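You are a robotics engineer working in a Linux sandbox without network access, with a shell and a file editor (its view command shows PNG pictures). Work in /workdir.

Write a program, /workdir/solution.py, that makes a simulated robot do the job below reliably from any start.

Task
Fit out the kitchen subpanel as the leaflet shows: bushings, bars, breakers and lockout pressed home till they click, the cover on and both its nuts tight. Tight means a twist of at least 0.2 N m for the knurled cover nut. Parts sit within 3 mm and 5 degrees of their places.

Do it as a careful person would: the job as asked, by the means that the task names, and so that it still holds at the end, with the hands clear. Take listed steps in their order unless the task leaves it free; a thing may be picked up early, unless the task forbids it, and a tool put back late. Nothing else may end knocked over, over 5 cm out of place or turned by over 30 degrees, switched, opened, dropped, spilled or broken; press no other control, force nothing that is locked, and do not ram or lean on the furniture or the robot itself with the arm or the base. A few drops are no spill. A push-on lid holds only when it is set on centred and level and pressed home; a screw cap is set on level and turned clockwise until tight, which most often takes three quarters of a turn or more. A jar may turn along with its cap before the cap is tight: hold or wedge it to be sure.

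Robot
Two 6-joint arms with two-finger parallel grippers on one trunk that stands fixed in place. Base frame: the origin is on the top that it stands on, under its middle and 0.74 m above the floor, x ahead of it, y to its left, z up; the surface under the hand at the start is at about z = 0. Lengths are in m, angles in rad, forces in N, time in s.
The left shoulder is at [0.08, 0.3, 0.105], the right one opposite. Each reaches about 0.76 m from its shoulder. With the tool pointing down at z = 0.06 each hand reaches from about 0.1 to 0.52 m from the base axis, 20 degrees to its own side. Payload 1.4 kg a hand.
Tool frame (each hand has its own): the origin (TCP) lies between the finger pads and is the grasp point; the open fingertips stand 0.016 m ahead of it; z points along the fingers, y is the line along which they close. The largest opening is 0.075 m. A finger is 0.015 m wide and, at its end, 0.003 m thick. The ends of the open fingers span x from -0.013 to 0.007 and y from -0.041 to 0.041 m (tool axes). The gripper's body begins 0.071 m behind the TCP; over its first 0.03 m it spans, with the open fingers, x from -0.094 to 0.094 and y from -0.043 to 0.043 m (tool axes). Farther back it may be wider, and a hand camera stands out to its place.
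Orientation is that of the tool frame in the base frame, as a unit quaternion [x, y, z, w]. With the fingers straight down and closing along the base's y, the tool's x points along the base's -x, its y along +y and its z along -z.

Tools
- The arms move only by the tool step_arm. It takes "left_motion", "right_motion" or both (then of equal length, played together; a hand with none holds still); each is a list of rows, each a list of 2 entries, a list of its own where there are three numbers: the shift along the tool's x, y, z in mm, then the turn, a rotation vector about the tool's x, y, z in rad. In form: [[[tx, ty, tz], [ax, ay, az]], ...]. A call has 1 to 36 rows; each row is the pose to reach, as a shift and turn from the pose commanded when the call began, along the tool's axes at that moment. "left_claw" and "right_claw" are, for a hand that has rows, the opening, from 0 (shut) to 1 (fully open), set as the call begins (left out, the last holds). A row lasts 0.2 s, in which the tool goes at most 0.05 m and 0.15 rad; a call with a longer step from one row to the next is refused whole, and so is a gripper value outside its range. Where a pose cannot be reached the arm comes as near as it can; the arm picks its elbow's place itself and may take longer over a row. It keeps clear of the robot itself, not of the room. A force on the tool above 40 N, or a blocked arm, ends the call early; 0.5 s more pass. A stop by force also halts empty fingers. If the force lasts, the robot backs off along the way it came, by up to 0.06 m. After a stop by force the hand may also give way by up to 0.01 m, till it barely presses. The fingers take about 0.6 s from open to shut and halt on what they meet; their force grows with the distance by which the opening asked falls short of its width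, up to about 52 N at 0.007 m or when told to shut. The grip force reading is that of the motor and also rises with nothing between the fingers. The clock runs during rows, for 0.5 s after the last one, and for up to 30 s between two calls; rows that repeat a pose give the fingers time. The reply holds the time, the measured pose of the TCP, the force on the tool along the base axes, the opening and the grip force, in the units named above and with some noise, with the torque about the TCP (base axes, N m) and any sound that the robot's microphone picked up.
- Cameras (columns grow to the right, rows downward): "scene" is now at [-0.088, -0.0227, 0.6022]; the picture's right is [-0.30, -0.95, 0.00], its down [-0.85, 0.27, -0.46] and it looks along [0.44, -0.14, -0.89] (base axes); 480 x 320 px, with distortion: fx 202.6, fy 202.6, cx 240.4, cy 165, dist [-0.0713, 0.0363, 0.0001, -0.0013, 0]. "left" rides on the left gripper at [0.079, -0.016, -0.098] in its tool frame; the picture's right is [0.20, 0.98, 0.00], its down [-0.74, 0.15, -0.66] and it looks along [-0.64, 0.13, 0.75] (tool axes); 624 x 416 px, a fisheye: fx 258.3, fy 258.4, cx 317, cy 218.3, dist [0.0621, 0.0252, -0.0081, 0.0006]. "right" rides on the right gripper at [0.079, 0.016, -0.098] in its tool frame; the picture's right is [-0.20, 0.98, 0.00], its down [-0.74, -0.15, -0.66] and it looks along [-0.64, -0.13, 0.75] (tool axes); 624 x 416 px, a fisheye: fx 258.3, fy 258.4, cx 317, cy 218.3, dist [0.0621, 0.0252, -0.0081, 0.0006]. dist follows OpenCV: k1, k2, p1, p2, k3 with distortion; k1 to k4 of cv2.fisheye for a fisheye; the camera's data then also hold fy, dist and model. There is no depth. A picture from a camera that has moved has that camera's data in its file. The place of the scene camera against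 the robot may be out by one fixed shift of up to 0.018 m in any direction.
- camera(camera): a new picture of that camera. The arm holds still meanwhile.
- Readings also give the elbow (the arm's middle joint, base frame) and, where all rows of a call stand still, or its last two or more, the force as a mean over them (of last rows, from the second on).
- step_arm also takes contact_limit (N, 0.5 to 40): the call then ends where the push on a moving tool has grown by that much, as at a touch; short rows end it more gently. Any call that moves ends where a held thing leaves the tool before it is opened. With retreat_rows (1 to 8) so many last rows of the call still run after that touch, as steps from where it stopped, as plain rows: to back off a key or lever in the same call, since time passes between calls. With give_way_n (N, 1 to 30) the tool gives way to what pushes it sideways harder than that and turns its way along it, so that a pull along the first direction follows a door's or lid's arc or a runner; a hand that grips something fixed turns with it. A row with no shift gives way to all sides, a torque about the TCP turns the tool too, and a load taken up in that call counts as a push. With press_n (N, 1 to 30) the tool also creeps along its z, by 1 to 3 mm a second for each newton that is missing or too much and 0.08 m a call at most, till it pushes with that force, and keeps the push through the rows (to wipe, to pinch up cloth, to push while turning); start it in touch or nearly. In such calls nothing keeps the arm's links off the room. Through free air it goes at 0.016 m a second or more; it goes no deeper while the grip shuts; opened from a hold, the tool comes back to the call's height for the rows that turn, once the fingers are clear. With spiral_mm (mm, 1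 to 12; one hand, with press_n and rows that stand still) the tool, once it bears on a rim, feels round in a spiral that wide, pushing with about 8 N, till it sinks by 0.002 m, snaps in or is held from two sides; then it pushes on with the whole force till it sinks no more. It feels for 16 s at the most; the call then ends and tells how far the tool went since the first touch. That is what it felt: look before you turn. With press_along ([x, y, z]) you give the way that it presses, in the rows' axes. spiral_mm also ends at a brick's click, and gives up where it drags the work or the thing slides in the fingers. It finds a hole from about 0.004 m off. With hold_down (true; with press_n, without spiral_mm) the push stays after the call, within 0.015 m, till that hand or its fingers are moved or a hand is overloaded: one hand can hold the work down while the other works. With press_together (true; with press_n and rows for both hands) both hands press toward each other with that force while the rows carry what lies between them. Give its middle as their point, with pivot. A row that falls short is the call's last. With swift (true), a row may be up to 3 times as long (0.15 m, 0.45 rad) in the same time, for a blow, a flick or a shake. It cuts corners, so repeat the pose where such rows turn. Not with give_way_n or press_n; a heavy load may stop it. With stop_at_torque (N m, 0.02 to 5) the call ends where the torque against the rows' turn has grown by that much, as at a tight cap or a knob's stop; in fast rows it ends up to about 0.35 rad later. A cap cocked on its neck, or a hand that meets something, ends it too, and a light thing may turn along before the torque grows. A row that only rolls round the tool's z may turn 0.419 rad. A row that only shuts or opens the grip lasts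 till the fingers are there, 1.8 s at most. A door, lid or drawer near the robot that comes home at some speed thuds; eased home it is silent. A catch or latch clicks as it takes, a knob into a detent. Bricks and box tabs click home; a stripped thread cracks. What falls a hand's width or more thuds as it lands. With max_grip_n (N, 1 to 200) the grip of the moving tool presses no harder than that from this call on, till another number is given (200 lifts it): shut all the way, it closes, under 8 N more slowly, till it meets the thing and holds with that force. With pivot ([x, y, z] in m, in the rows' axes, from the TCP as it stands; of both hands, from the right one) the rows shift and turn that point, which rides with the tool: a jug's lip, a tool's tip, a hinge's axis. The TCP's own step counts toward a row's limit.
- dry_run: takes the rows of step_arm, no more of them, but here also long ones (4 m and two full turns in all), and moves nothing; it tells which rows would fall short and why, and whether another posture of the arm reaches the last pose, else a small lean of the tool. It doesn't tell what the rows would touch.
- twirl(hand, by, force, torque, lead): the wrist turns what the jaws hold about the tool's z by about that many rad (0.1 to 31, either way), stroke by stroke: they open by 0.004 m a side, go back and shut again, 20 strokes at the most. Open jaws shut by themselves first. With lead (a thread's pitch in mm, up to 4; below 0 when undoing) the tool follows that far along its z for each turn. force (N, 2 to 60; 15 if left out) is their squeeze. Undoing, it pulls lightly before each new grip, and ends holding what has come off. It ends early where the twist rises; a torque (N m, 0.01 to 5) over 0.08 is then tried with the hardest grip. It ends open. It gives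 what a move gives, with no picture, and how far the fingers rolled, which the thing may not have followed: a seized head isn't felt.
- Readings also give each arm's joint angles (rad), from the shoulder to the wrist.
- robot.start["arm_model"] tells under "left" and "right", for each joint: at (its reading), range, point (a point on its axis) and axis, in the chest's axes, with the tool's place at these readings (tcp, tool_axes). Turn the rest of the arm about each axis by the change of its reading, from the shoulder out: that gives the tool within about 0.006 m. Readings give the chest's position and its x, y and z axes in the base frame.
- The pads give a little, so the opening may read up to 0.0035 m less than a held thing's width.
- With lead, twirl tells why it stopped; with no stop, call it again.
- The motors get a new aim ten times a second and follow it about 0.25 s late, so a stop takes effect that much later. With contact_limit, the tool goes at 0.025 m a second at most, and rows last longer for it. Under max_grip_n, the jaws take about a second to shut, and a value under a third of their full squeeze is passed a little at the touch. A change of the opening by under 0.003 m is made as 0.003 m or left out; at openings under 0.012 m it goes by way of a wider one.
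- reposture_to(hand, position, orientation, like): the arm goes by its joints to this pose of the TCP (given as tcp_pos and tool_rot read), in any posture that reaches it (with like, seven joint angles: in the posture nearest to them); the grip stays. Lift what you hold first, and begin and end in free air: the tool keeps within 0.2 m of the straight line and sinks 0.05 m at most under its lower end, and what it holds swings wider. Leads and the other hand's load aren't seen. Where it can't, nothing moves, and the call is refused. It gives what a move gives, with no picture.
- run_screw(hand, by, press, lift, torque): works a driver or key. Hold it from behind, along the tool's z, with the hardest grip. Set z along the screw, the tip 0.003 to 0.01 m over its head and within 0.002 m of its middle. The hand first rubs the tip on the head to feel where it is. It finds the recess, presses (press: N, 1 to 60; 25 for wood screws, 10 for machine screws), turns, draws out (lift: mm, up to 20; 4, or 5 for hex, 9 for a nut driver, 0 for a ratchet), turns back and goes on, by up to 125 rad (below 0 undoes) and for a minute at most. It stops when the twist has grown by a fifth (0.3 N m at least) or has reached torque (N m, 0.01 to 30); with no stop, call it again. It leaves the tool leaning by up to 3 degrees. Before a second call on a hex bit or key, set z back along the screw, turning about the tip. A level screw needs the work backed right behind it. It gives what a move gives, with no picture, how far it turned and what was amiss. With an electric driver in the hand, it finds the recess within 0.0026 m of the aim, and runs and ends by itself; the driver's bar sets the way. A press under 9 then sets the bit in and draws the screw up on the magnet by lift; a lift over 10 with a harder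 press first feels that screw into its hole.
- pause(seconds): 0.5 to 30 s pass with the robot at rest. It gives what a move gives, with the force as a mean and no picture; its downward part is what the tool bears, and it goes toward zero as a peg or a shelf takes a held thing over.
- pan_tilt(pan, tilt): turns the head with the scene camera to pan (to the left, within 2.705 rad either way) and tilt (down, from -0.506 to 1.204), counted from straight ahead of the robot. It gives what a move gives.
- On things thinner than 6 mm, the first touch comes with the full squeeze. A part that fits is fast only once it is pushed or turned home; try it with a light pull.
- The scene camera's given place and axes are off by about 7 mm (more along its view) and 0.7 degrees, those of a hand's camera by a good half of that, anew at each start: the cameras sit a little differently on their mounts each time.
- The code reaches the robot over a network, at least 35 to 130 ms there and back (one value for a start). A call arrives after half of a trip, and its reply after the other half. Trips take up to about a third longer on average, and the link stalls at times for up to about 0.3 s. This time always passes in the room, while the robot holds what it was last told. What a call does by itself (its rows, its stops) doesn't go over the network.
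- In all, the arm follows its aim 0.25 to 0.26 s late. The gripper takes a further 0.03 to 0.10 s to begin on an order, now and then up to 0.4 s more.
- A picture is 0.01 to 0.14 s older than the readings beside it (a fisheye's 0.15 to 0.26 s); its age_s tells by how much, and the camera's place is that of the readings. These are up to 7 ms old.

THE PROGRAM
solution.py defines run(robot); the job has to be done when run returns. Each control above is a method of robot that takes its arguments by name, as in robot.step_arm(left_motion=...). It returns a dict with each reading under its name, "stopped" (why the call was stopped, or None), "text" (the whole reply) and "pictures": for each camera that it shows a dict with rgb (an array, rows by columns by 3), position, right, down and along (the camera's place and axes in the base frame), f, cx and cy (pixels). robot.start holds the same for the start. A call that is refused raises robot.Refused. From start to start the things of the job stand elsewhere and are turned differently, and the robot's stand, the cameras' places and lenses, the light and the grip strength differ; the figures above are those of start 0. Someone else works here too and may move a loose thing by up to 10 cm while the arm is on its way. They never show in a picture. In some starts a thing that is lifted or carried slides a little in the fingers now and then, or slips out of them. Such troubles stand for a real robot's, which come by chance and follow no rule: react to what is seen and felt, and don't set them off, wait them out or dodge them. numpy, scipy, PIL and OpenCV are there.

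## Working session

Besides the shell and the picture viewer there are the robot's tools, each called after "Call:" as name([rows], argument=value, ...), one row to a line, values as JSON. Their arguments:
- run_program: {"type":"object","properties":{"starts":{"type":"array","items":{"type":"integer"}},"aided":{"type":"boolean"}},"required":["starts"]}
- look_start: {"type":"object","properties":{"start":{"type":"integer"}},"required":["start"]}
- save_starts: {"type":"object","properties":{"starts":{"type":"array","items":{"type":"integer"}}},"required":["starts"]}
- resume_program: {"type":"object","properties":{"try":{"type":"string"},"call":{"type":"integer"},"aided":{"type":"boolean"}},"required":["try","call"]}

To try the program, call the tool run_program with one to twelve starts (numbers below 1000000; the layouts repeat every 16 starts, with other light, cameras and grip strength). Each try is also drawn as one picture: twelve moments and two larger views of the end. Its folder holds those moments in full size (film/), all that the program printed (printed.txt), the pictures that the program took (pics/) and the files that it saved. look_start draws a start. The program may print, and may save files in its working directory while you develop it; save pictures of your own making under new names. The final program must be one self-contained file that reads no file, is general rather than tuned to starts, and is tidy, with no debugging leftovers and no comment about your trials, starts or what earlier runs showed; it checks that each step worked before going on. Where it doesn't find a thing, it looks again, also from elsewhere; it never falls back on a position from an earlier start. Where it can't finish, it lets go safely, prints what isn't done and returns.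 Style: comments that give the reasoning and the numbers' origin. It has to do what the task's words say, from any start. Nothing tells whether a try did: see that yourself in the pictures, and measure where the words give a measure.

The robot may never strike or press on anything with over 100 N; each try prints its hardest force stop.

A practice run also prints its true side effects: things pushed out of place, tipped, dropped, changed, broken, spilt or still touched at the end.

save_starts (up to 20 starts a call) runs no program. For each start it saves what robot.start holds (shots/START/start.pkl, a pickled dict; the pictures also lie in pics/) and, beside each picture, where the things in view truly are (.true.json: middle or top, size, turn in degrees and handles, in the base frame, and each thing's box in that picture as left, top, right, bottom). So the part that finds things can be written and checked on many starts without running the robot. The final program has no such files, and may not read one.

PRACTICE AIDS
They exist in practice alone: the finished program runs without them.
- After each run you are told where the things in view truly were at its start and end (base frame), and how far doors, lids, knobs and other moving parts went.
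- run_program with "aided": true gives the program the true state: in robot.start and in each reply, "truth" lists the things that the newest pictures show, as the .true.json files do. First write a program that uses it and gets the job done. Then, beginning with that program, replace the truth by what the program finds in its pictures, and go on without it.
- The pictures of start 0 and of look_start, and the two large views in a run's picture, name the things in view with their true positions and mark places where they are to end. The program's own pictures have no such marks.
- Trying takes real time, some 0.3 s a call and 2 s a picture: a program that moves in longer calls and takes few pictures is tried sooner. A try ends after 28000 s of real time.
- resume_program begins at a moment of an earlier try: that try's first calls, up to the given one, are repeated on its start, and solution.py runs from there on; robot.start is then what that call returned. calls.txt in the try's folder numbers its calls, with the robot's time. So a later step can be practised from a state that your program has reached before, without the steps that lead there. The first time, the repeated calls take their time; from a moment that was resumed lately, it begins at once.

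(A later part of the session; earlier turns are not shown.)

```bash
cd /workdir && cat src/a_geom.py src/b_shapes.py
```

```text
import copy
import itertools
import math
import re
from collections import namedtuple

import cv2
import numpy as np
from scipy.ndimage import map_coordinates
from scipy.optimize import least_squares
from scipy.spatial.transform import Rotation

MM = 1e-3
DEG = np.pi / 180
UP = np.array([0.0, 0.0, 1.0])


# ----------------------------------------------------------------------------
# Poses: 4 x 4 matrices.  A "twist" is a shift and a rotation vector.
# ----------------------------------------------------------------------------

def rot(v):
    return cv2.Rodrigues(np.asarray(v, float).reshape(3, 1))[0]


def rotvec(R):
    return Rotation.from_matrix(R).as_rotvec()


def pose(p=(0, 0, 0), R=None):
    T = np.eye(4)
    T[:3, 3] = p
    if R is not None:
        T[:3, :3] = R
    return T


def flat(x, y, yaw=0.0, z=0.0):
    """The pose of a thing that stands upright."""
    return pose((x, y, z), rot(UP * yaw))


def inv(T):
    return pose(-T[:3, :3].T @ T[:3, 3], T[:3, :3].T)


def apply(T, X):
    return np.asarray(X, float) @ T[:3, :3].T + T[:3, 3]


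def moved(T, twist):
    """T shifted and turned along and about its own axes."""
    return T @ pose(twist[:3], rot(twist[3:]))


def twist_to(A, B):
    """The twist that moves A to B."""
    D = inv(A) @ B
    return np.r_[D[:3, 3], rotvec(D[:3, :3])]


def shifted(T, d):
    """T shifted along the outer frame's axes."""
    return pose(T[:3, 3] + d, T[:3, :3])


def raised(T, h):
    return shifted(T, UP * h)


def blend(A, B, f):
    return moved(A, f * twist_to(A, B))


def yaw_of(T):
    return np.arctan2(T[1, 0] - T[0, 1], T[0, 0] + T[1, 1])


def tilt_of(T):
    return np.arccos(np.clip(T[2, 2], -1, 1))


def wrap(a, period=2 * np.pi):
    return (a + period / 2) % period - period / 2


def unit(v):
    return v / (np.linalg.norm(v, axis=-1, keepdims=True) + 1e-12)


def norm(v):
    return float(np.linalg.norm(v))


def hand_down(yaw, lean=(0.0, 0.0)):
    """The tool's axes: fingers down, the camera looking toward `yaw`, then the
    fingertips swung by the angle |lean| toward the level direction `lean`."""
    return rot((lean[1], -lean[0], 0)) @ rot(UP * yaw) @ np.diag([-1.0, 1.0, -1.0])


def facing(T):
    """The yaw toward which the camera of a tool at T looks."""
    return yaw_of(T @ pose(R=hand_down(0)))


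class Lens:
    """Between a camera's own axes (right, down, along) and its pixels."""

    def __init__(self, pic):
        self.f = np.array([pic["f"], pic.get("fy", pic["f"])], float)
        self.c = np.array([pic["cx"], pic["cy"]], float)
        self.k = np.array(pic["dist"], float)
        self.fisheye = pic["model"] == "fisheye"
        self.size = pic["rgb"].shape[1::-1]

    def _stretch(self, t):
        k, t2 = self.k, t * t
        return 1 + t2 * (k[0] + t2 * (k[1] + t2 * (k[2] + t2 * k[3])))

    def _distort(self, xy):
        k, x, y = self.k, xy[..., 0], xy[..., 1]
        r2 = x * x + y * y
        g = 1 + r2 * (k[0] + r2 * (k[1] + r2 * k[4]))
        return np.stack([x * g + 2 * k[2] * x * y + k[3] * (r2 + 2 * x * x),
                         y * g + 2 * k[3] * x * y + k[2] * (r2 + 2 * y * y)], -1)

    def pixel(self, X):
        if not self.fisheye:
            return self._distort(X[..., :2] / np.maximum(X[..., 2:], 1e-3)) * self.f + self.c
        r = np.hypot(X[..., 0], X[..., 1]) + 1e-12
        t = np.arctan2(r, X[..., 2])
        return X[..., :2] * (t * self._stretch(t) / r)[..., None] * self.f + self.c

    def ray(self, uv):
        d = (np.asarray(uv, float) - self.c) / self.f
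        if not self.fisheye:
            xy = d
            for _ in range(12):
                xy = xy + d - self._distort(xy)
            return unit(np.concatenate([xy, np.ones_like(xy[..., :1])], -1))
        r = np.hypot(d[..., 0], d[..., 1]) + 1e-12
        t = r
        for _ in range(8):
            t = r / self._stretch(t)
        return np.concatenate([d * (np.sin(t) / r)[..., None], np.cos(t)[..., None]], -1)

    def slope(self, X):
        """d pixel / d X, n x 2 x 3."""
        uv = self.pixel(X)
        return np.stack([(self.pixel(X + 1e-6 * e) - uv) / 1e-6 for e in np.eye(3)], -1)


def camera_place(pic):
    u, _, vt = np.linalg.svd(np.array([pic["right"], pic["down"], pic["along"]], float).T)
    return pose(pic["position"], u @ vt)


# ----------------------------------------------------------------------------
# The things as blocks and upright discs.  Sizes are in mm, measured from many
# hand-camera pictures of the parts.  Each thing's origin is the middle of its
# foot, and its axes are those of the box once it is fitted: x to the back,
# y to the left.
# ----------------------------------------------------------------------------

# How the hand cameras show an upward face of each material (sRGB).
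COLOURS = dict(wood=(135, 115, 88), grey=(70, 68, 63), rim=(116, 111, 101), lid=(135, 132, 124), black=(44, 41, 38),
               white=(163, 154, 140), steel=(115, 110, 100), mirror=(115, 110, 100), hole=(23, 19, 13), copper=(103, 56, 32),
               green=(44, 96, 50), yellow=(170, 132, 27), blue=(49, 74, 128), orange=(170, 82, 37),
               bore=(53, 23, 10), red=(161, 51, 43), brass=(126, 87, 30), paper=(191, 181, 164),
               card=(107, 100, 87), label=(205, 173, 40))
# The light comes from above: upright faces are this much darker, in logs, but for those that the bench lights up.
SHADE, LIT_SIDES = 0.4, dict(white=0.12, green=0.12, rim=0.0)


def tint(rgb):
    """Log brightness and two log colour ratios; a shadow changes only the first."""
    r, g, b = np.moveaxis(np.log(np.asarray(rgb, np.float32) + 12), -1, 0)
    return np.stack([(r + g + b) / 3, 1.5 * (r - g), 1.2 * ((r + g) / 2 - b)], -1)


Solid = namedtuple("Solid", "round colour lo hi sharp")  # sharp: its edges show well enough to fit


def block(colour, x, y, z, sharp=True):
    """x, y and z are ranges; one number h stands for -h to h."""
    lo, hi = np.array([sorted(r) if np.ndim(r) else (-r, r) for r in (x, y, z)], float).T * MM
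    return Solid(False, colour, lo, hi, sharp)


def disc(colour, x, y, r, z, sharp=True):
    return block(colour, (x - r, x + r), (y - r, y + r), z, sharp)._replace(round=True)


def frame(colour, x, y, wall, z, sharp=True):
    """Four walls inside the ranges x and y."""
    return [block(colour, (x[0], x[0] + wall), y, z, sharp), block(colour, (x[1] - wall, x[1]), y, z, sharp),
            block(colour, x, (y[0], y[0] + wall), z, sharp), block(colour, x, (y[1] - wall, y[1]), z, sharp)]


class Shape:
    """Solids, with points along their edges to look for in a picture.
    With `slant`, the whole leans back by that much x for each z."""

    def __init__(self, solids, spacing=2.5 * MM, slant=0.0):
        self.solids = solids
        self.lean, self.unlean = (np.eye(3) + np.outer(UP, (s, 0, 0)) for s in (slant, -slant))
        self.round, self.shiny = np.array([s.round for s in solids]), np.array([s.colour == "mirror" for s in solids])
        self.lo, self.hi = np.array([s.lo for s in solids]), np.array([s.hi for s in solids])
        self.tint = tint([COLOURS[s.colour] for s in solids])
        self.shade = np.outer([LIT_SIDES.get(s.colour, SHADE) for s in solids], (1, 0, 0))
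        lo, hi = (self.lo @ self.lean).min(0), (self.hi @ self.lean).max(0)
        self.middle, self.half, self.radius = (lo + hi) / 2, (hi - lo) / 2, norm(hi - lo) / 2
        # Points along one straight edge err alike, so each of a long edge's counts less.
        rows = [(P, D, np.full(len(P), k), np.full(len(P), 0.6 if s.round else min(1, 2 / len(P) ** 0.5)), faces)
                for k, s in enumerate(solids) for P, D, faces in self._edges_of(s, spacing)]
        P, D, K, weight, faces = (np.concatenate(column) for column in zip(*rows))
        sharp = np.array([s.sharp for s in solids])[K]
        self.points = P @ self.lean
        self.fixed_edges = (self.points[sharp], unit(D @ self.lean)[sharp], K[sharp], weight[sharp])
        self.faces = faces[sharp] @ self.unlean.T

    @staticmethod
    def _edges_of(s, spacing):
        """Each edge's points, directions, and the normals of the two faces that meet in it."""
        size, middle = s.hi - s.lo, (s.lo + s.hi) / 2
        printed = size[2] < 0.5 * MM
        if s.round:
            a = np.linspace(0, 2 * np.pi, max(16, int(4 * size[0] / spacing)), endpoint=False)
            out, along = np.c_[np.cos(a), np.sin(a), 0 * a], np.c_[-np.sin(a), np.cos(a), 0 * a]
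            for end in (1,) if printed else (-1, 1):
                yield middle + (out + end * UP) * size / 2, along, np.stack([out, 0 * out + end * UP], 1)
            return
        for axis in range(3):
            length, along = size[axis] - 2 * MM, np.eye(3)[axis]  # corners are blurred: keep 1 mm from them
            n = int(length / spacing * (1.7 if length < 13 * MM else 1))
            for signs in itertools.product((-1, 1), (1,) if printed else (-1, 1)) if n > 0 else ():
                corner, steps = np.insert(signs, axis, 0), ((np.arange(n) + 0.5) / n - 0.5) * length
                yield (middle + corner * size / 2 + np.outer(steps, along), np.tile(along, (n, 1)),
                       np.tile(np.delete(np.diag(corner), axis, 0), (n, 1, 1)))

    def edges(self, eye):
        """Points, their directions, solids and weights on the edges that face the eye, the discs' outlines included."""
        front = np.einsum("nfk,nk->nf", self.faces, eye - self.fixed_edges[0]).max(1) > 0
        parts = [[column[front] for column in self.fixed_edges]]
        for k, s in enumerate(self.solids):
            if s.round and s.sharp and s.hi[2] - s.lo[2] > 4 * MM:
                middle, r = (s.lo + s.hi)[:2] / 2, (s.hi[0] - s.lo[0]) / 2
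                v = eye[:2] - middle
                z = s.lo[2] + (s.hi[2] - s.lo[2]) * np.array([0.2, 0.4, 0.6, 0.8])
                for a in np.arctan2(v[1], v[0]) + np.array([-1, 1]) * np.arccos(r / max(r, norm(v))):
                    xy = middle + r * np.array([np.cos(a), np.sin(a)])
                    parts.append((np.c_[np.tile(xy, (4, 1)), z], np.tile(UP, (4, 1)), np.full(4, k), np.ones(4)))
        return [np.concatenate(column) for column in zip(*parts)]

    def cast(self, eye, rays):
        """Where rays first hit: the distance, the solid and the axis of the face."""
        eye, rays = eye @ self.unlean, rays @ self.unlean + 1e-12
        best, solid, face = np.full(len(rays), np.inf), np.zeros(len(rays), int), np.zeros(len(rays), int)
        per = np.ascontiguousarray(1 / rays.T)
        level = (rays[:, :2] ** 2).sum(1)
        for k, s in enumerate(self.solids):
            a, b = (s.lo - eye)[:, None] * per, (s.hi - eye)[:, None] * per
            near, far = np.minimum(a, b), np.maximum(a, b)
            if s.round:
                c, r = ((s.lo + s.hi) / 2 - eye)[:2], (s.hi[0] - s.lo[0]) / 2
                ahead = rays[:, :2] @ c
                square = ahead ** 2 - level * (c @ c - r * r)
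                root = np.sqrt(np.maximum(square, 0))
                near[:2], far[:2] = np.where(square > 0, (ahead - root) / level, np.inf), (ahead + root) / level
            t = near.max(0)
            hit = (t < far.min(0)) & (t > 0) & (t < best)
            best[hit], solid[hit], face[hit] = t[hit], k, near[:, hit].argmax(0)
        return best, solid, face

    def distance(self, points):
        """From each point to the nearest solid; below zero inside one."""
        out = np.abs((points @ self.unlean)[:, None] - (self.lo + self.hi) / 2)
        over = out - (self.hi - self.lo) / 2
        if self.round.any():
            rim = np.hypot(out[:, self.round, 0], out[:, self.round, 1]) - (self.hi - self.lo)[self.round, 0] / 2
            over[:, self.round, 0], over[:, self.round, 1] = rim, -1.0
        over[..., 0] /= norm(self.lean[2])
        return (np.linalg.norm(np.maximum(over, 0), axis=2) + np.minimum(over.max(2), 0)).min(1)


FLOOR, RIM, STUD_TOP = 16.0, 62.0, 76.0
HOLES = [(-68.0, y) for y in (90.0, 30.0, -30.0, -90.0)]
HOLDERS = dict(neutral=(-30.0, 52.0), ground=(-30.0, -52.0))
STUDS = [(-30.0, 119.0), (-30.0, -119.0)]
RAIL_X, RAIL_FLOOR, PITCH = 45.0, 19.5, 28.0


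def box_solids():
    solids = [block("grey", 98, 133, (14, FLOOR), sharp=False)] + frame("rim", (-100, 100), (-135, 135), 3, (13, RIM))
    solids += frame("grey", (-97, 97), (-132, 132), 0.05, (FLOOR, RIM - 0.05), sharp=False)  # the walls are dark inside
    solids += [block("wood", x, 159, (0, 12), sharp=False) for x in ((-46, -17), (57, 86))]
    solids += [disc("hole", x, y, 11.1, (FLOOR, FLOOR + 0.05)) for x, y in HOLES]
    for colour, (x, y) in zip(("white", "green"), HOLDERS.values()):
        solids += frame(colour, (x - 11.2, x + 11.2), (y - 44.2, y + 44.2), 4, (FLOOR, 25))
        solids += [block(colour, (x - 10, x + 10), (y - 43, y + 43), (FLOOR, 17), sharp=False)]
    for x, y in STUDS:
        solids += [disc("grey", x, y, 6.6, (FLOOR, RIM)), disc("white", x, y, 3, (RIM, STUD_TOP))]
    solids += [block("black", (2, 88), 112, (FLOOR, RAIL_FLOOR), sharp=False),
               block("black", (2, 6), 116.5, (FLOOR, 31)), block("black", (84, 88), 116.5, (FLOOR, 31), sharp=False),
               block("copper", (47, 69.4), 106.4, (RAIL_FLOOR, RAIL_FLOOR + 0.3))]
    solids += [block("black", (3, 87), (k * PITCH - 1, k * PITCH + 1), (FLOOR, 27)) for k in (-4, -3, -2, -1, 0, 1, 2, 4)]
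    return solids


def breaker_solids(body, top, half, handle, screws):
    return [block(body, 37.8, half, (0, 40)), block(top, 23, half, (40, 56)),
            block("black", (-14.1, -5.8), handle, (56, 67))] + [disc("steel", -30.5, y, 4.3, (40, 40.4)) for y in screws]


def bar_solids(colour):
    return [block(colour, 7, 40, (0, 12.3)), block("mirror", 5.2, 37.8, (12.3, 21.6))]


SHAPES = {kind: Shape(solids) for kind, solids in dict(
    bushing=[disc("orange", 0, 0, 9.7, (0, 10.5)), disc("orange", 0, 0, 15, (10.5, 21.3)),
             disc("bore", 0, 0, 7.7, (21.3, 21.35), sharp=False)],
    neutral=bar_solids("white"), ground=bar_solids("green"),
    main=breaker_solids("black", "black", 26.3, 19.5, (-14, 14)),
    yellow=breaker_solids("black", "yellow", 12.4, 5.7, (0,)),
    blue=breaker_solids("black", "blue", 12.4, 5.7, (0,)),
    white=breaker_solids("white", "white", 12.4, 5.7, (0,)),
    cover=[block("lid", (-105, 20), 140, (0, 3)), block("lid", (69.4, 105), 140, (0, 3)),
           block("lid", (20, 69.4), (112.4, 140), (0, 3)), block("lid", (20, 69.4), (-140, -112.4), (0, 3)),
           block("black", (-19.7, -6.5), 34.3, (3, 30)), block("label", (-81.7, -53.9), 40, (3, 3.1)),
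           block("white", (73.7, 83.2), 110, (3, 3.1))] + [disc("hole", x, y, 3.8, (3, 3.05)) for x, y in STUDS],
    nut=[disc("brass", 0, 0, 12.5, (0, 13.7)), disc("bore", 0, 0, 3.3, (13.7, 13.75))],
    lockout=[block("red", 8, 23.4, (0, 20))]).items()}
SHAPES["box"] = Shape(box_solids(), 4 * MM)
# The leaflet stands on a plate, its origin in the middle of its lower edge, with a prop behind it.
SHAPES["leaflet"] = Shape([block("paper", (0, 3), 210, (0, 259)), block("card", (3, 190), 210, (0, 2)),
                           block("card", (3, 90), 160, (2, 130), sharp=False)], 8 * MM, slant=0.52)
# The robot's own feet: the head's mast, and each arm's plate and pedestal.
SHAPES["mast"] = Shape([disc("grey", -30, 0, 55, (0, 600), sharp=False)])
SHAPES["pedestal"] = Shape([block("black", 32, 102, (0, 5), sharp=False), disc("black", 0, 0, 48, (0, 150), sharp=False)])
# The room that a parked arm takes, from its base along its swing.
SHAPES["parked arm"] = Shape([block("black", (-60, 300), 65, (120, 480), sharp=False)])
```

```bash
cd /workdir && cat src/c_vision.py src/c_vision2.py
```

```text
# ----------------------------------------------------------------------------
# Seeing: a shape is laid over a picture and moved until its edges lie on the
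# picture's edges.  That gives its pose against the camera to a few tenths of a
# millimetre, whatever the arm's readings are worth.
# ----------------------------------------------------------------------------

class Thing:
    """A shape at a pose in the base frame."""

    def __init__(self, kind, T, shape=None):
        self.kind, self.T, self.shape = kind, T, shape or SHAPES[kind]
        self.seen_in = None  # the view that its pose comes from
        self.facing = 0.0    # how much better it has fitted this way round than turned about
        self.shunned = []    # poses of the hand from which it wasn't seen or wasn't got
        self.by_box = None   # its pose in the box's axes, if it can only be seen from elsewhere

    def at(self, T):
        return Thing(self.kind, T, self.shape)

    @property
    def middle(self):
        return apply(self.T, self.shape.middle)

    def distance(self, points):
        return self.shape.distance(apply(inv(self.T), points))


# share: how many of the edge points that should show were found; count: how many should show.
Fit = namedtuple("Fit", "T information share count")
Trace = namedtuple("Trace", "depth thing solid tint")


class View:
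    """A picture, where its camera is believed to be, and which pixels the hand leaves free."""

    def __init__(self, pic, place):
        self.lens, self.place = Lens(pic), place
        self.rgb = pic["rgb"].astype(np.float32)
        self.light = tint(cv2.GaussianBlur(self.rgb, (0, 0), 0.8))[..., 0]
        self.free = np.ones(self.rgb.shape[:2], np.uint8)
        if self.lens.fisheye:  # its picture is a disc as wide as the frame
            self.free = cv2.circle(0 * self.free, self.lens.c.round().astype(int), self.lens.size[0] // 2 - 6, 1, -1)

    def pixel(self, X):
        return self.lens.pixel(apply(inv(self.place), X))

    def rays(self, uv):
        return self.lens.ray(uv) @ self.place[:3, :3].T

    def hide(self, points, rim=2):
        """Marks what a convex body with these points hides."""
        hull = cv2.convexHull(self.pixel(points).round().astype(np.int32))
        cv2.fillConvexPoly(self.free, hull, 0)
        cv2.polylines(self.free, [hull], True, 0, 2 * rim)

    def inside(self, X):
        X = apply(inv(self.place), X)
        uv = self.lens.pixel(X)
        return (X[:, 2] > 0.3 * np.linalg.norm(X, axis=1)) & (uv > 2).all(1) & (uv < np.subtract(self.lens.size, 3)).all(1)

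    def shows(self, X):
        ok = self.inside(X)
        u, v = self.pixel(X[ok]).round().astype(int).T
        ok[ok] = self.free[v, u] > 0
        return ok

    def trace(self, things, uv):
        """What the pixels should show if the things stood on the bare bench."""
        rays, eye, n = self.rays(uv), self.place[:3, 3], len(uv)
        out = Trace(np.full(n, np.inf), np.full(n, -1), np.zeros(n, int), np.tile(tint(COLOURS["wood"]), (n, 1)))
        for i, thing in enumerate(things):
            to = thing.middle - eye
            near = np.flatnonzero(to @ to - np.maximum(rays @ to, 0) ** 2 < thing.shape.radius ** 2)
            if len(near):
                depth, solid, face = thing.shape.cast(apply(inv(thing.T), eye), rays[near] @ thing.T[:3, :3])
                first = depth < out.depth[near]
                near, solid = near[first], solid[first]
                out.depth[near], out.thing[near], out.solid[near] = depth[first], i, solid
                out.tint[near] = thing.shape.tint[solid] - thing.shape.shade[solid] * (face[first, None] != 2)
        return out

    def normals(self, X, D):
        """The pixels of edge points, the normals of their edges, and how broadside the edges are seen."""
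        uv = self.pixel(X)
        along = (self.pixel(X + 1e-4 * D) - uv) / 1e-4
        broad = np.linalg.norm(along, axis=1) * np.linalg.norm(X - self.place[:3, 3], axis=1) / self.lens.f[0]
        return uv, unit(along)[:, ::-1] * (-1, 1), broad

    def outline(self, thing, others):
        """The thing's edge points that should show as a step in colour:
        points, normals in the picture, the steps, and weights."""
        eye = self.place[:3, 3]
        edges = thing.shape.edges(apply(inv(thing.T), eye))
        shown = self.shows(apply(thing.T, edges[0]))
        P, D, K, weight = (column[shown] for column in edges)
        X = apply(thing.T, P)
        uv, N, broad = self.normals(X, D @ thing.T[:3, :3].T)
        hits = self.trace([thing] + others, np.vstack([uv + s * N for s in (-0.3, 0.3, -1.6, 1.6)]))
        depth, which, solid, colour = (a.reshape(4, len(P), *a.shape[1:]) for a in hits)
        own = (which[:2] == 0) & (solid[:2] == K)
        hidden = ~own & (depth[:2] < np.linalg.norm(X - eye, axis=1) - 3 * MM)
        # The lens blurs edges that lie close together into one step, of which this edge must make a fair part.
        own_step, step = colour[1] - colour[0], colour[3] - colour[2]
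        alone = np.linalg.norm(step - own_step, axis=1) < 0.5 * np.linalg.norm(step, axis=1)
        # A mere change of shade carries a gleam and shifts with the light.
        mere_shade = np.abs(own_step[:, 1:]).max(1) + np.maximum(np.abs(own_step[:, 0]) - SHADE, 0) < 1e-3
        ok = own.any(0) & ~hidden.any(0) & (broad > 0.3) & (np.linalg.norm(step, axis=1) > 0.17) \
            & (alone | ~mere_shade & ((own_step * step).sum(1) > 0.35 * (step ** 2).sum(1)))
        # Bare metal mirrors the room, so only the picture can tell on which side of its edge it is brighter.
        shiny = thing.shape.shiny[K] & ok
        if shiny.any():
            before, after = (map_coordinates(self.light, (uv + s * N)[shiny].T[::-1], order=1, mode="nearest") for s in (-2, 2))
            step[shiny, 0] = after - before
            step[shiny] = unit(step[shiny] + 1e-6) * np.maximum(np.linalg.norm(step[shiny], axis=1, keepdims=True), 0.25)
        return P[ok], N[ok], step[ok], (weight * np.minimum(1, broad) * np.where(alone & (shiny | ~mere_shade), 1, 0.3))[ok]

    def find_edges(self, uv, N, step, reach):
        """Along each normal: how far off the expected step in colour lies, and how clear it is."""
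        s = np.arange(-reach - 1.5, reach + 1.6, 0.5)
        profile = 0
        for aside in (-1, 0, 1):
            at = (uv[:, None] + s[:, None] * N[:, None] + aside * (N[:, None, ::-1] * (1, -1))).astype(np.float32)
            profile = profile + cv2.remap(self.rgb, at, None, cv2.INTER_CUBIC, borderMode=cv2.BORDER_REPLICATE) / 3
        colour, s, i = tint(np.maximum(profile, 0)), s[2:-2], np.arange(len(uv))
        # The lens spreads an edge so that about 0.45 of a sure step lies within two pixels.
        rise = np.einsum("nsc,nc->ns", colour[:, 4:] - colour[:, :-4], step / (0.45 * (step ** 2).sum(1) + 1e-9)[:, None])
        peak = np.pad((rise[:, 1:-1] >= rise[:, :-2]) & (rise[:, 1:-1] > rise[:, 2:]), ((0, 0), (1, 1)))
        score = peak * np.clip(rise, 0, 1) * np.exp(-0.5 * (s / reach) ** 2)
        j = score.argmax(1)
        # In logs the peak leans to the dark side, so the edge is placed by the plain values.
        across = profile[i, np.minimum(j + 5, len(s) + 3)] - profile[i, np.maximum(j - 1, 0)]
        plain = np.einsum("nsc,nc->ns", profile[:, 4:] - profile[:, :-4], across)
        mass = np.maximum(plain - 0.5 * plain[i, j, None], 0) * (np.abs(s - s[j, None]) <= 1.6)
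        found = (score[i, j] > 0.12) & (mass.sum(1) > 0)
        return (mass * s).sum(1) / (mass.sum(1) + 1e-9), found * np.clip(rise[i, j], 0, 1)

    def adjust(self, T, spread, outline, reaches):
        """Moves the pose T, known to within `spread` (a twist of sigmas), onto the picture's edges,
        seeking them within ever fewer pixels."""
        start, prior = T, np.diag(np.asarray(spread, float) ** -2.0)
        fit = Fit(T, np.zeros((6, 6)), 0.0, 0)
        for reach in reaches:
            P, N, step, weight = outline(T)
            if len(P) < 10:
                return Fit(T, np.zeros((6, 6)), 0.0, len(P))
            local = inv(self.place) @ T
            X = apply(local, P)
            off, clear = self.find_edges(self.lens.pixel(X), N, step, reach)
            A = np.einsum("na,nak->nk", N, self.lens.slope(X)) @ local[:3, :3]
            J, d = np.c_[A, np.cross(P, A)], np.zeros(6)
            # An edge is good to half a pixel, but neighbours err alike: count 60 points at most.
            trust, weight = weight, weight * clear * min(1, 60 / weight.sum()) / 0.5 ** 2
            for scale in reach * np.array([1.0, 0.6, 0.4, 0.3, 0.3]):
                w = weight / (1 + ((off - J @ d) / scale) ** 2) ** 2
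                information = (J.T * w) @ J
                d = np.linalg.solve(information + prior, J.T @ (w * off) + prior @ twist_to(T, start))
            T = moved(T, d)
            fit = Fit(T, information, float(np.average((np.abs(off - J @ d) < 0.9) & (clear > 0.25), weights=trust)), len(P))
        return fit

    def fit(self, thing, others, spread, reaches=(6, 4, 2.5, 2)):
        """The steps at a bar's end are a few mm apart and easily taken for one another, so a bar gets several starts."""
        shifts = np.array([0, -3.5, 3.5, -7, 7] if thing.kind in BARS else [0]) * MM
        fits = [self.adjust(thing.T @ pose((0, y, 0)), spread, lambda T: self.outline(thing.at(T), others), reaches) for y in shifts]
        return max(fits, key=lambda fit: fit.share - 0.025 * (twist_to(thing.T, fit.T)[1] / spread[1]) ** 2)

    def edges_on(self, thing, others):
        """Like `outline`, but the edges that this very picture shows on the thing, screws and print included."""
        root = np.sqrt(cv2.GaussianBlur(self.rgb, (0, 0), 0.8) + 12)  # in roots the grain is the same everywhere
        gy, gx = np.gradient(root, axis=(0, 1))
        strength = np.sqrt((gx * gx + gy * gy).sum(2))
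        v, u = np.nonzero((strength > 0.16) & (self.free > 0))
        turn = np.arctan2(2 * (gx * gy).sum(2), (gx * gx - gy * gy).sum(2))[v, u] / 2
        uv, N = np.c_[u, v].astype(float), np.c_[np.cos(turn), np.sin(turn)]

        def beside(image, s):
            return map_coordinates(image, (uv + s * N).T[::-1], order=1, mode="nearest")

        ridge = strength[v, u] > np.maximum(beside(strength, -1), beside(strength, 1))
        uv, N = uv[ridge], N[ridge]
        step = np.stack([beside(channel, 2) - beside(channel, -2) for channel in np.moveaxis(tint(root ** 2 - 12), 2, 0)], 1)
        off, clear = self.find_edges(uv, N, step, 1.5)
        uv = uv + off[:, None] * N
        sides = [self.trace([thing] + others, uv + s * N) for s in (-2.5, 0, 2.5)]
        depth = np.min([np.where(side.thing == 0, side.depth, np.inf) for side in sides], 0)
        ok = np.isfinite(depth) & (clear > 0.5) & (np.abs(off) < 1)
        P = apply(inv(thing.T), self.place[:3, 3] + self.rays(uv[ok]) * depth[ok, None])
        return P, N[ok], step[ok], np.minimum(1, np.linalg.norm(step[ok], axis=1) / 0.3)


def spread_of(shift, height, tilt, turn):
    """Sigmas of a pose, from mm and degrees."""
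    return np.array([shift * MM, shift * MM, height * MM, tilt * DEG, tilt * DEG, turn * DEG])


# ----------------------------------------------------------------------------
# Finding: patches of a thing's colour give places to try; there its whole
# colouring is matched for a rough pose, which the edge fit then has to confirm.
# ----------------------------------------------------------------------------

BENCH = np.array([(0.0, -0.78), (0.75, 0.48)])  # the bench top ahead of the robot: least and greatest x, y

# For each kind: the colour that gives it away, that patch's middle and width (mm), the angle after
# which it looks the same (degrees), and how far its middle may be from where the patch seems to be.
Mark = namedtuple("Mark", "colour middle width period span")
MARKS = dict(box=Mark("green", (-30, -52, 22), 30, 360, 30), cover=Mark("label", (-68, 0, 3), 30, 360, 24),
             bushing=Mark("orange", (0, 0, 16), 26, 0, 9), nut=Mark("brass", (0, 0, 9), 22, 0, 9),
             neutral=Mark("white", (0, 0, 10), 14, 180, 33), ground=Mark("green", (0, 0, 8), 14, 180, 33),
             lockout=Mark("red", (0, 0, 14), 20, 180, 21), main=Mark("black", (0, 0, 40), 50, 360, 30),
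             yellow=Mark("yellow", (0, 0, 51), 24, 360, 21), blue=Mark("blue", (0, 0, 51), 24, 360, 21),
             white=Mark("white", (0, 0, 40), 28, 360, 30))
BREAKERS, BARS = ("main", "yellow", "blue", "white"), ("neutral", "ground")
FEW = 28  # fewer edge points than this can't tell whether a thing is there


def grid(xs, ys):
    return np.stack(np.meshgrid(xs, ys, indexing="ij"), -1).reshape(-1, 2)


def on_bench(xy):
    return ((xy >= BENCH[0]) & (xy <= BENCH[1])).all(-1)


def overlap(thing, others):
    """Whether the thing's core, at its middle's height or just above the bench, lies where another thing already is."""
    core = apply(thing.T, thing.shape.middle + np.outer((-0.6, -0.3, 0, 0.3, 0.6), thing.shape.half * (1, 1, 0)))
    return any(other.distance(np.vstack([core, core * (1, 1, 0) + UP * (other.T[2, 3] + MM)])).min()
               < (15 if other.kind == "leaflet" else 2) * MM for other in others)


class Finder:
    """Looks for things in one view."""

    def __init__(self, view):
        self.view, self.maps = view, {}
        # Brightness and colour cast differ from picture to picture; the bench's wood is the standard.
        rgb = cv2.GaussianBlur(view.rgb, (0, 0), 0.7)
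        spots = np.c_[grid(*np.linspace(*BENCH, 90).T), np.zeros(90 * 90)]
        u, v = view.pixel(spots[view.shows(spots)]).round().astype(int).T
        wood = rgb[v, u][np.linalg.norm((tint(rgb[v, u]) - tint(COLOURS["wood"]))[:, 1:], axis=1) < 0.22]
        self.tint = tint(rgb * (np.divide(COLOURS["wood"], np.median(wood, axis=0)) if len(wood) > 50 else 1))

    def likeness(self, colour):
        """From 0 to 1 for each pixel: how well it passes for that material, lit or in shade.
        Saturation changes with the light far more than hue does."""
        if colour not in self.maps:
            level, a, b = tint(COLOURS[colour])
            strength = math.hypot(a, b)
            light, x, y = np.moveaxis(self.tint, -1, 0)
            darkest = level - (0.3 if colour in ("white", "paper") else 0.6)  # darker white would be grey
            off = ((light - np.clip(light, darkest, level + 0.3)) / 0.12) ** 2 \
                + (((a * x + b * y) / strength - strength) / (0.05 + 0.19 * strength)) ** 2 \
                + ((a * y - b * x) / strength / (0.05 + 0.06 * strength)) ** 2
            self.maps[colour] = np.float32(1 / (1 + (off / 3) ** 2))
        return self.maps[colour]

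    def evidence(self, colour, X):
        """For each point: up to 1 where it shows in that colour, down to -1 where bare wood shows, 0 if hidden."""
        if ("evidence", colour) not in self.maps:
            own = self.likeness(colour)
            wood = self.likeness("wood")
            self.maps["evidence", colour] = (own - 0.3 * (1 - own) - 0.7 * wood * (1 - own)) * self.view.free
        uv = self.view.pixel(X).astype(np.float32)
        return cv2.remap(self.maps["evidence", colour], uv, None, cv2.INTER_LINEAR, borderValue=0)

    def patches(self, kind, others, most=6, within=np.inf):
        """Middles of the clearest patches of the kind's colour that none of the other things explains."""
        mark, cell = MARKS[kind], 4 * MM
        xs, ys = (np.arange(a, b, cell) for a, b in BENCH.T)
        X = np.c_[grid(xs, ys), np.full(len(xs) * len(ys), mark.middle[2] * MM)]
        level = np.zeros(len(X), np.float32)
        eye = self.view.place[:3, 3]
        behind = eye + (X - eye) * eye[2] / (eye[2] - X[0, 2])  # beyond the bench there is wall, as pale as a part
        seen = np.flatnonzero(self.view.shows(X) & on_bench(behind[:, :2]) & (np.linalg.norm(X - eye, axis=1) < within))
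        uv = self.view.pixel(X[seen])
        u, v = uv.round().astype(int).T
        level[seen] = self.likeness(mark.colour)[v, u] * (1 - 0.7 * self.likeness("wood")[v, u])
        coloured = level[seen] > 0.15
        if coloured.any():
            level[seen[coloured]] *= self.view.trace(others, uv[coloured]).thing < 0
        level = cv2.GaussianBlur(level.reshape(len(xs), len(ys)), (0, 0), 0.35 * mark.width * MM / cell).ravel()
        found = []
        while len(found) < most and level.max() > 0.17:
            found.append(X[level.argmax()])
            level[np.linalg.norm(X - found[-1], axis=1) < (mark.span + mark.width / 2) * MM] = 0
        return found

    def pattern(self, thing, others):
        """Points on the thing's visible skin and just outside its outline, in its own axes, by colour."""
        view, eye = self.view, self.view.place[:3, 3]
        uv = view.pixel(apply(thing.T, thing.shape.points))
        cell = max(1.0, np.sqrt(np.ptp(uv, axis=0).prod() / (3000 if thing.shape.radius > 0.1 else 350)))
        us, vs = (np.arange(a - 2.5 * cell, b + 2.5 * cell, cell) for a, b in zip(uv.min(0), uv.max(0)))
        uv = grid(us, vs)
        hits, clear = view.trace([thing] + others, uv), view.trace([thing], uv).thing < 0
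        skin = hits.thing == 0
        ring = clear & (hits.thing < 0) & (cv2.dilate(np.uint8(skin).reshape(len(us), -1), np.ones((5, 5))).ravel() > 0)
        depth = np.where(skin, hits.depth, norm(thing.middle - eye))
        P = apply(inv(thing.T), eye + view.rays(uv) * depth[:, None])
        colours = np.array([s.colour for s in thing.shape.solids])[hits.solid * skin]
        return {c: P[skin & (colours == c)] for c in set(colours[skin])}, P[ring]

    def match(self, thing, others, shifts):
        """How well the thing's colouring fits at each level shift of its pose, from -1 to 1."""
        (skin, ring), key = self.pattern(thing, others), MARKS[thing.kind].colour
        if not skin:
            return np.full(len(shifts), -1.0)
        total, weights = 0, 0
        for colour, P in skin.items():  # a small patch of its own colour tells more than its size
            weight = np.sqrt(len(P)) * (2 if colour == key else 1)
            total += weight * self.evidence(colour, apply(thing.T, P[::1 + len(P) // 150]) + shifts[:, None]).mean(1)
            weights += weight
        if len(ring) == 0:
            return total / weights
        spill = self.evidence(key, apply(thing.T, ring[::1 + len(ring) // 150]) + shifts[:, None])
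        return total / weights - np.maximum(spill, 0).mean(1)

    def poses_at(self, kind, patch, others, turns=None):
        """The likeliest upright poses, each with its match, of a thing whose mark is near that patch."""
        mark = MARKS[kind]
        steps = np.linspace(-1, 1, 11) * mark.span * MM
        shifts = np.c_[grid(steps, steps), np.zeros(len(steps) ** 2)]
        found = []
        for yaw in np.arange(-mark.period / 2, mark.period / 2 + 1e-3 * (not mark.period), 12) * DEG if turns is None else turns:
            T = flat(*(patch - rot(UP * yaw) @ mark.middle * MM)[:2], yaw)
            scores = self.match(Thing(kind, T), others, shifts)
            found.append((scores.max(), shifted(T, shifts[scores.argmax()])))
        best = []
        for score, T in sorted(found, key=lambda f: -f[0]):
            if all(abs(wrap(yaw_of(T) - yaw_of(other), mark.period * DEG)) > 20 * DEG for _, other in best):
                best.append((score, T))
        return [(score, T) for score, T in best[:3] if score > best[0][0] - 0.15]

    def confirm(self, kind, T, others, height=3):
        """Fits the edges from a rough pose.  Returns a mark out of 1 for edges and colouring, and the fit."""
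        fit = self.view.fit(Thing(kind, T), others, spread_of(6, height, 1, 10), (7, 5, 3, 2, 2))
        match = self.match(Thing(kind, fit.T), others, np.zeros((1, 3)))[0] if fit.count >= FEW else 0.0
        return (2 * fit.share + match) / 3 * np.clip(match / 0.25, 0, 1), fit

    def best_of(self, kind, poses, others):
        return max((self.confirm(kind, T, others) for T in poses), key=lambda tried: tried[0], default=(0.0, None))

    def face(self, thing, others):
        """A breaker's ends differ only by its handle and screw, so the evidence of views is added up."""
        if thing.kind in BREAKERS and thing.facing < 0.25:
            (mark, fit), (turned, other) = (self.confirm(thing.kind, thing.T @ flat(0, 0, a), others) for a in (0, np.pi))
            thing.facing += (mark - turned) * min(1.0, fit.count / 200) ** 2
            if thing.facing < 0:
                thing.T, thing.facing = other.T, -thing.facing

    def refind(self, thing, others):
        """Whether a known thing is there (above 0) or gone (below 0), and its fit.  From one posture to the next it
        seems to move some mm.  In shade its colours may fail to match, so many good edges will do alone."""
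        def surety(tried):
            mark, fit = tried
            return max(min(mark - 0.42, fit.share - 0.45), (fit.share - 0.72) if fit.count >= 45 else -1)

        best = self.confirm(thing.kind, thing.T, others)
        if surety(best) < 0.2:
            mark = MARKS[thing.kind]
            turns = yaw_of(thing.T) + (np.array([-12, 0, 12]) * DEG if mark.period else np.zeros(1))
            poses = [T for _, T in self.poses_at(thing.kind, apply(thing.T, np.array(mark.middle) * MM), others, turns)]
            best = max([best] + [self.confirm(thing.kind, T, others) for T in poses], key=surety)
        return surety(best), best[1]

    def search(self, kind, others, within):
        """The things of that kind that show, apart from the other things, the best first."""
        found = []
        for patch in self.patches(kind, others, within=within):
            around = others + [thing for _, thing in found]
            mark, fit = self.best_of(kind, [T for match, T in self.poses_at(kind, patch, around) if match > 0.05], around)
            if mark > 0.56 and fit.count >= 45 and not overlap(Thing(kind, fit.T), around):
                found.append((mark, Thing(kind, fit.T)))
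        return [thing for _, thing in sorted(found, key=lambda f: -f[0])]

    def leaflet(self, box):
        """The leaflet stands behind the box: its pale lower margin, with wood before and beside it."""
        slant = SHAPES["leaflet"].lean
        edge = [(0, y, z) for y in np.linspace(-0.2, 0.2, 30) for z in (0.003, 0.009)]
        sides = [(0, y, z) for y in (-0.207, -0.2, 0.2, 0.207) for z in np.linspace(0.01, 0.25, 14)]
        around = [(x, y, 0) for y in np.linspace(-0.22, 0.22, 30) for x in (-0.006, -0.018)]
        around += [(0, y, z) for y in (-0.23, -0.217, 0.217, 0.23) for z in np.linspace(0.0, 0.1, 12)]
        places = apply(box.T, np.c_[grid(np.arange(0.11, 0.31, 0.005), np.arange(-0.2, 0.12, 0.006)), np.zeros(40 * 54)])
        hidden = copy.copy(self.view)
        hidden.free = self.view.free.copy()
        hidden.hide(apply(box.T, box.shape.points), 1)
        paper = (self.likeness("paper") * (self.tint[..., 0] > tint(COLOURS["wood"])[0]) - self.likeness("wood")) * hidden.free
        best = (-np.inf, None)
        for yaw in yaw_of(box.T) + np.arange(-25, 26, 2.5) * DEG:
            inner, outer = (cv2.remap(paper, self.view.pixel(np.array(P) @ slant @ rot(UP * yaw).T + places[:, None])
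                                      .astype(np.float32), None, cv2.INTER_LINEAR).mean(1) for P in (edge + sides, around))
            k = (inner - outer).argmax()
            best = max(best, (inner[k] - outer[k], flat(*places[k, :2], yaw)), key=lambda b: b[0])
        return best
```

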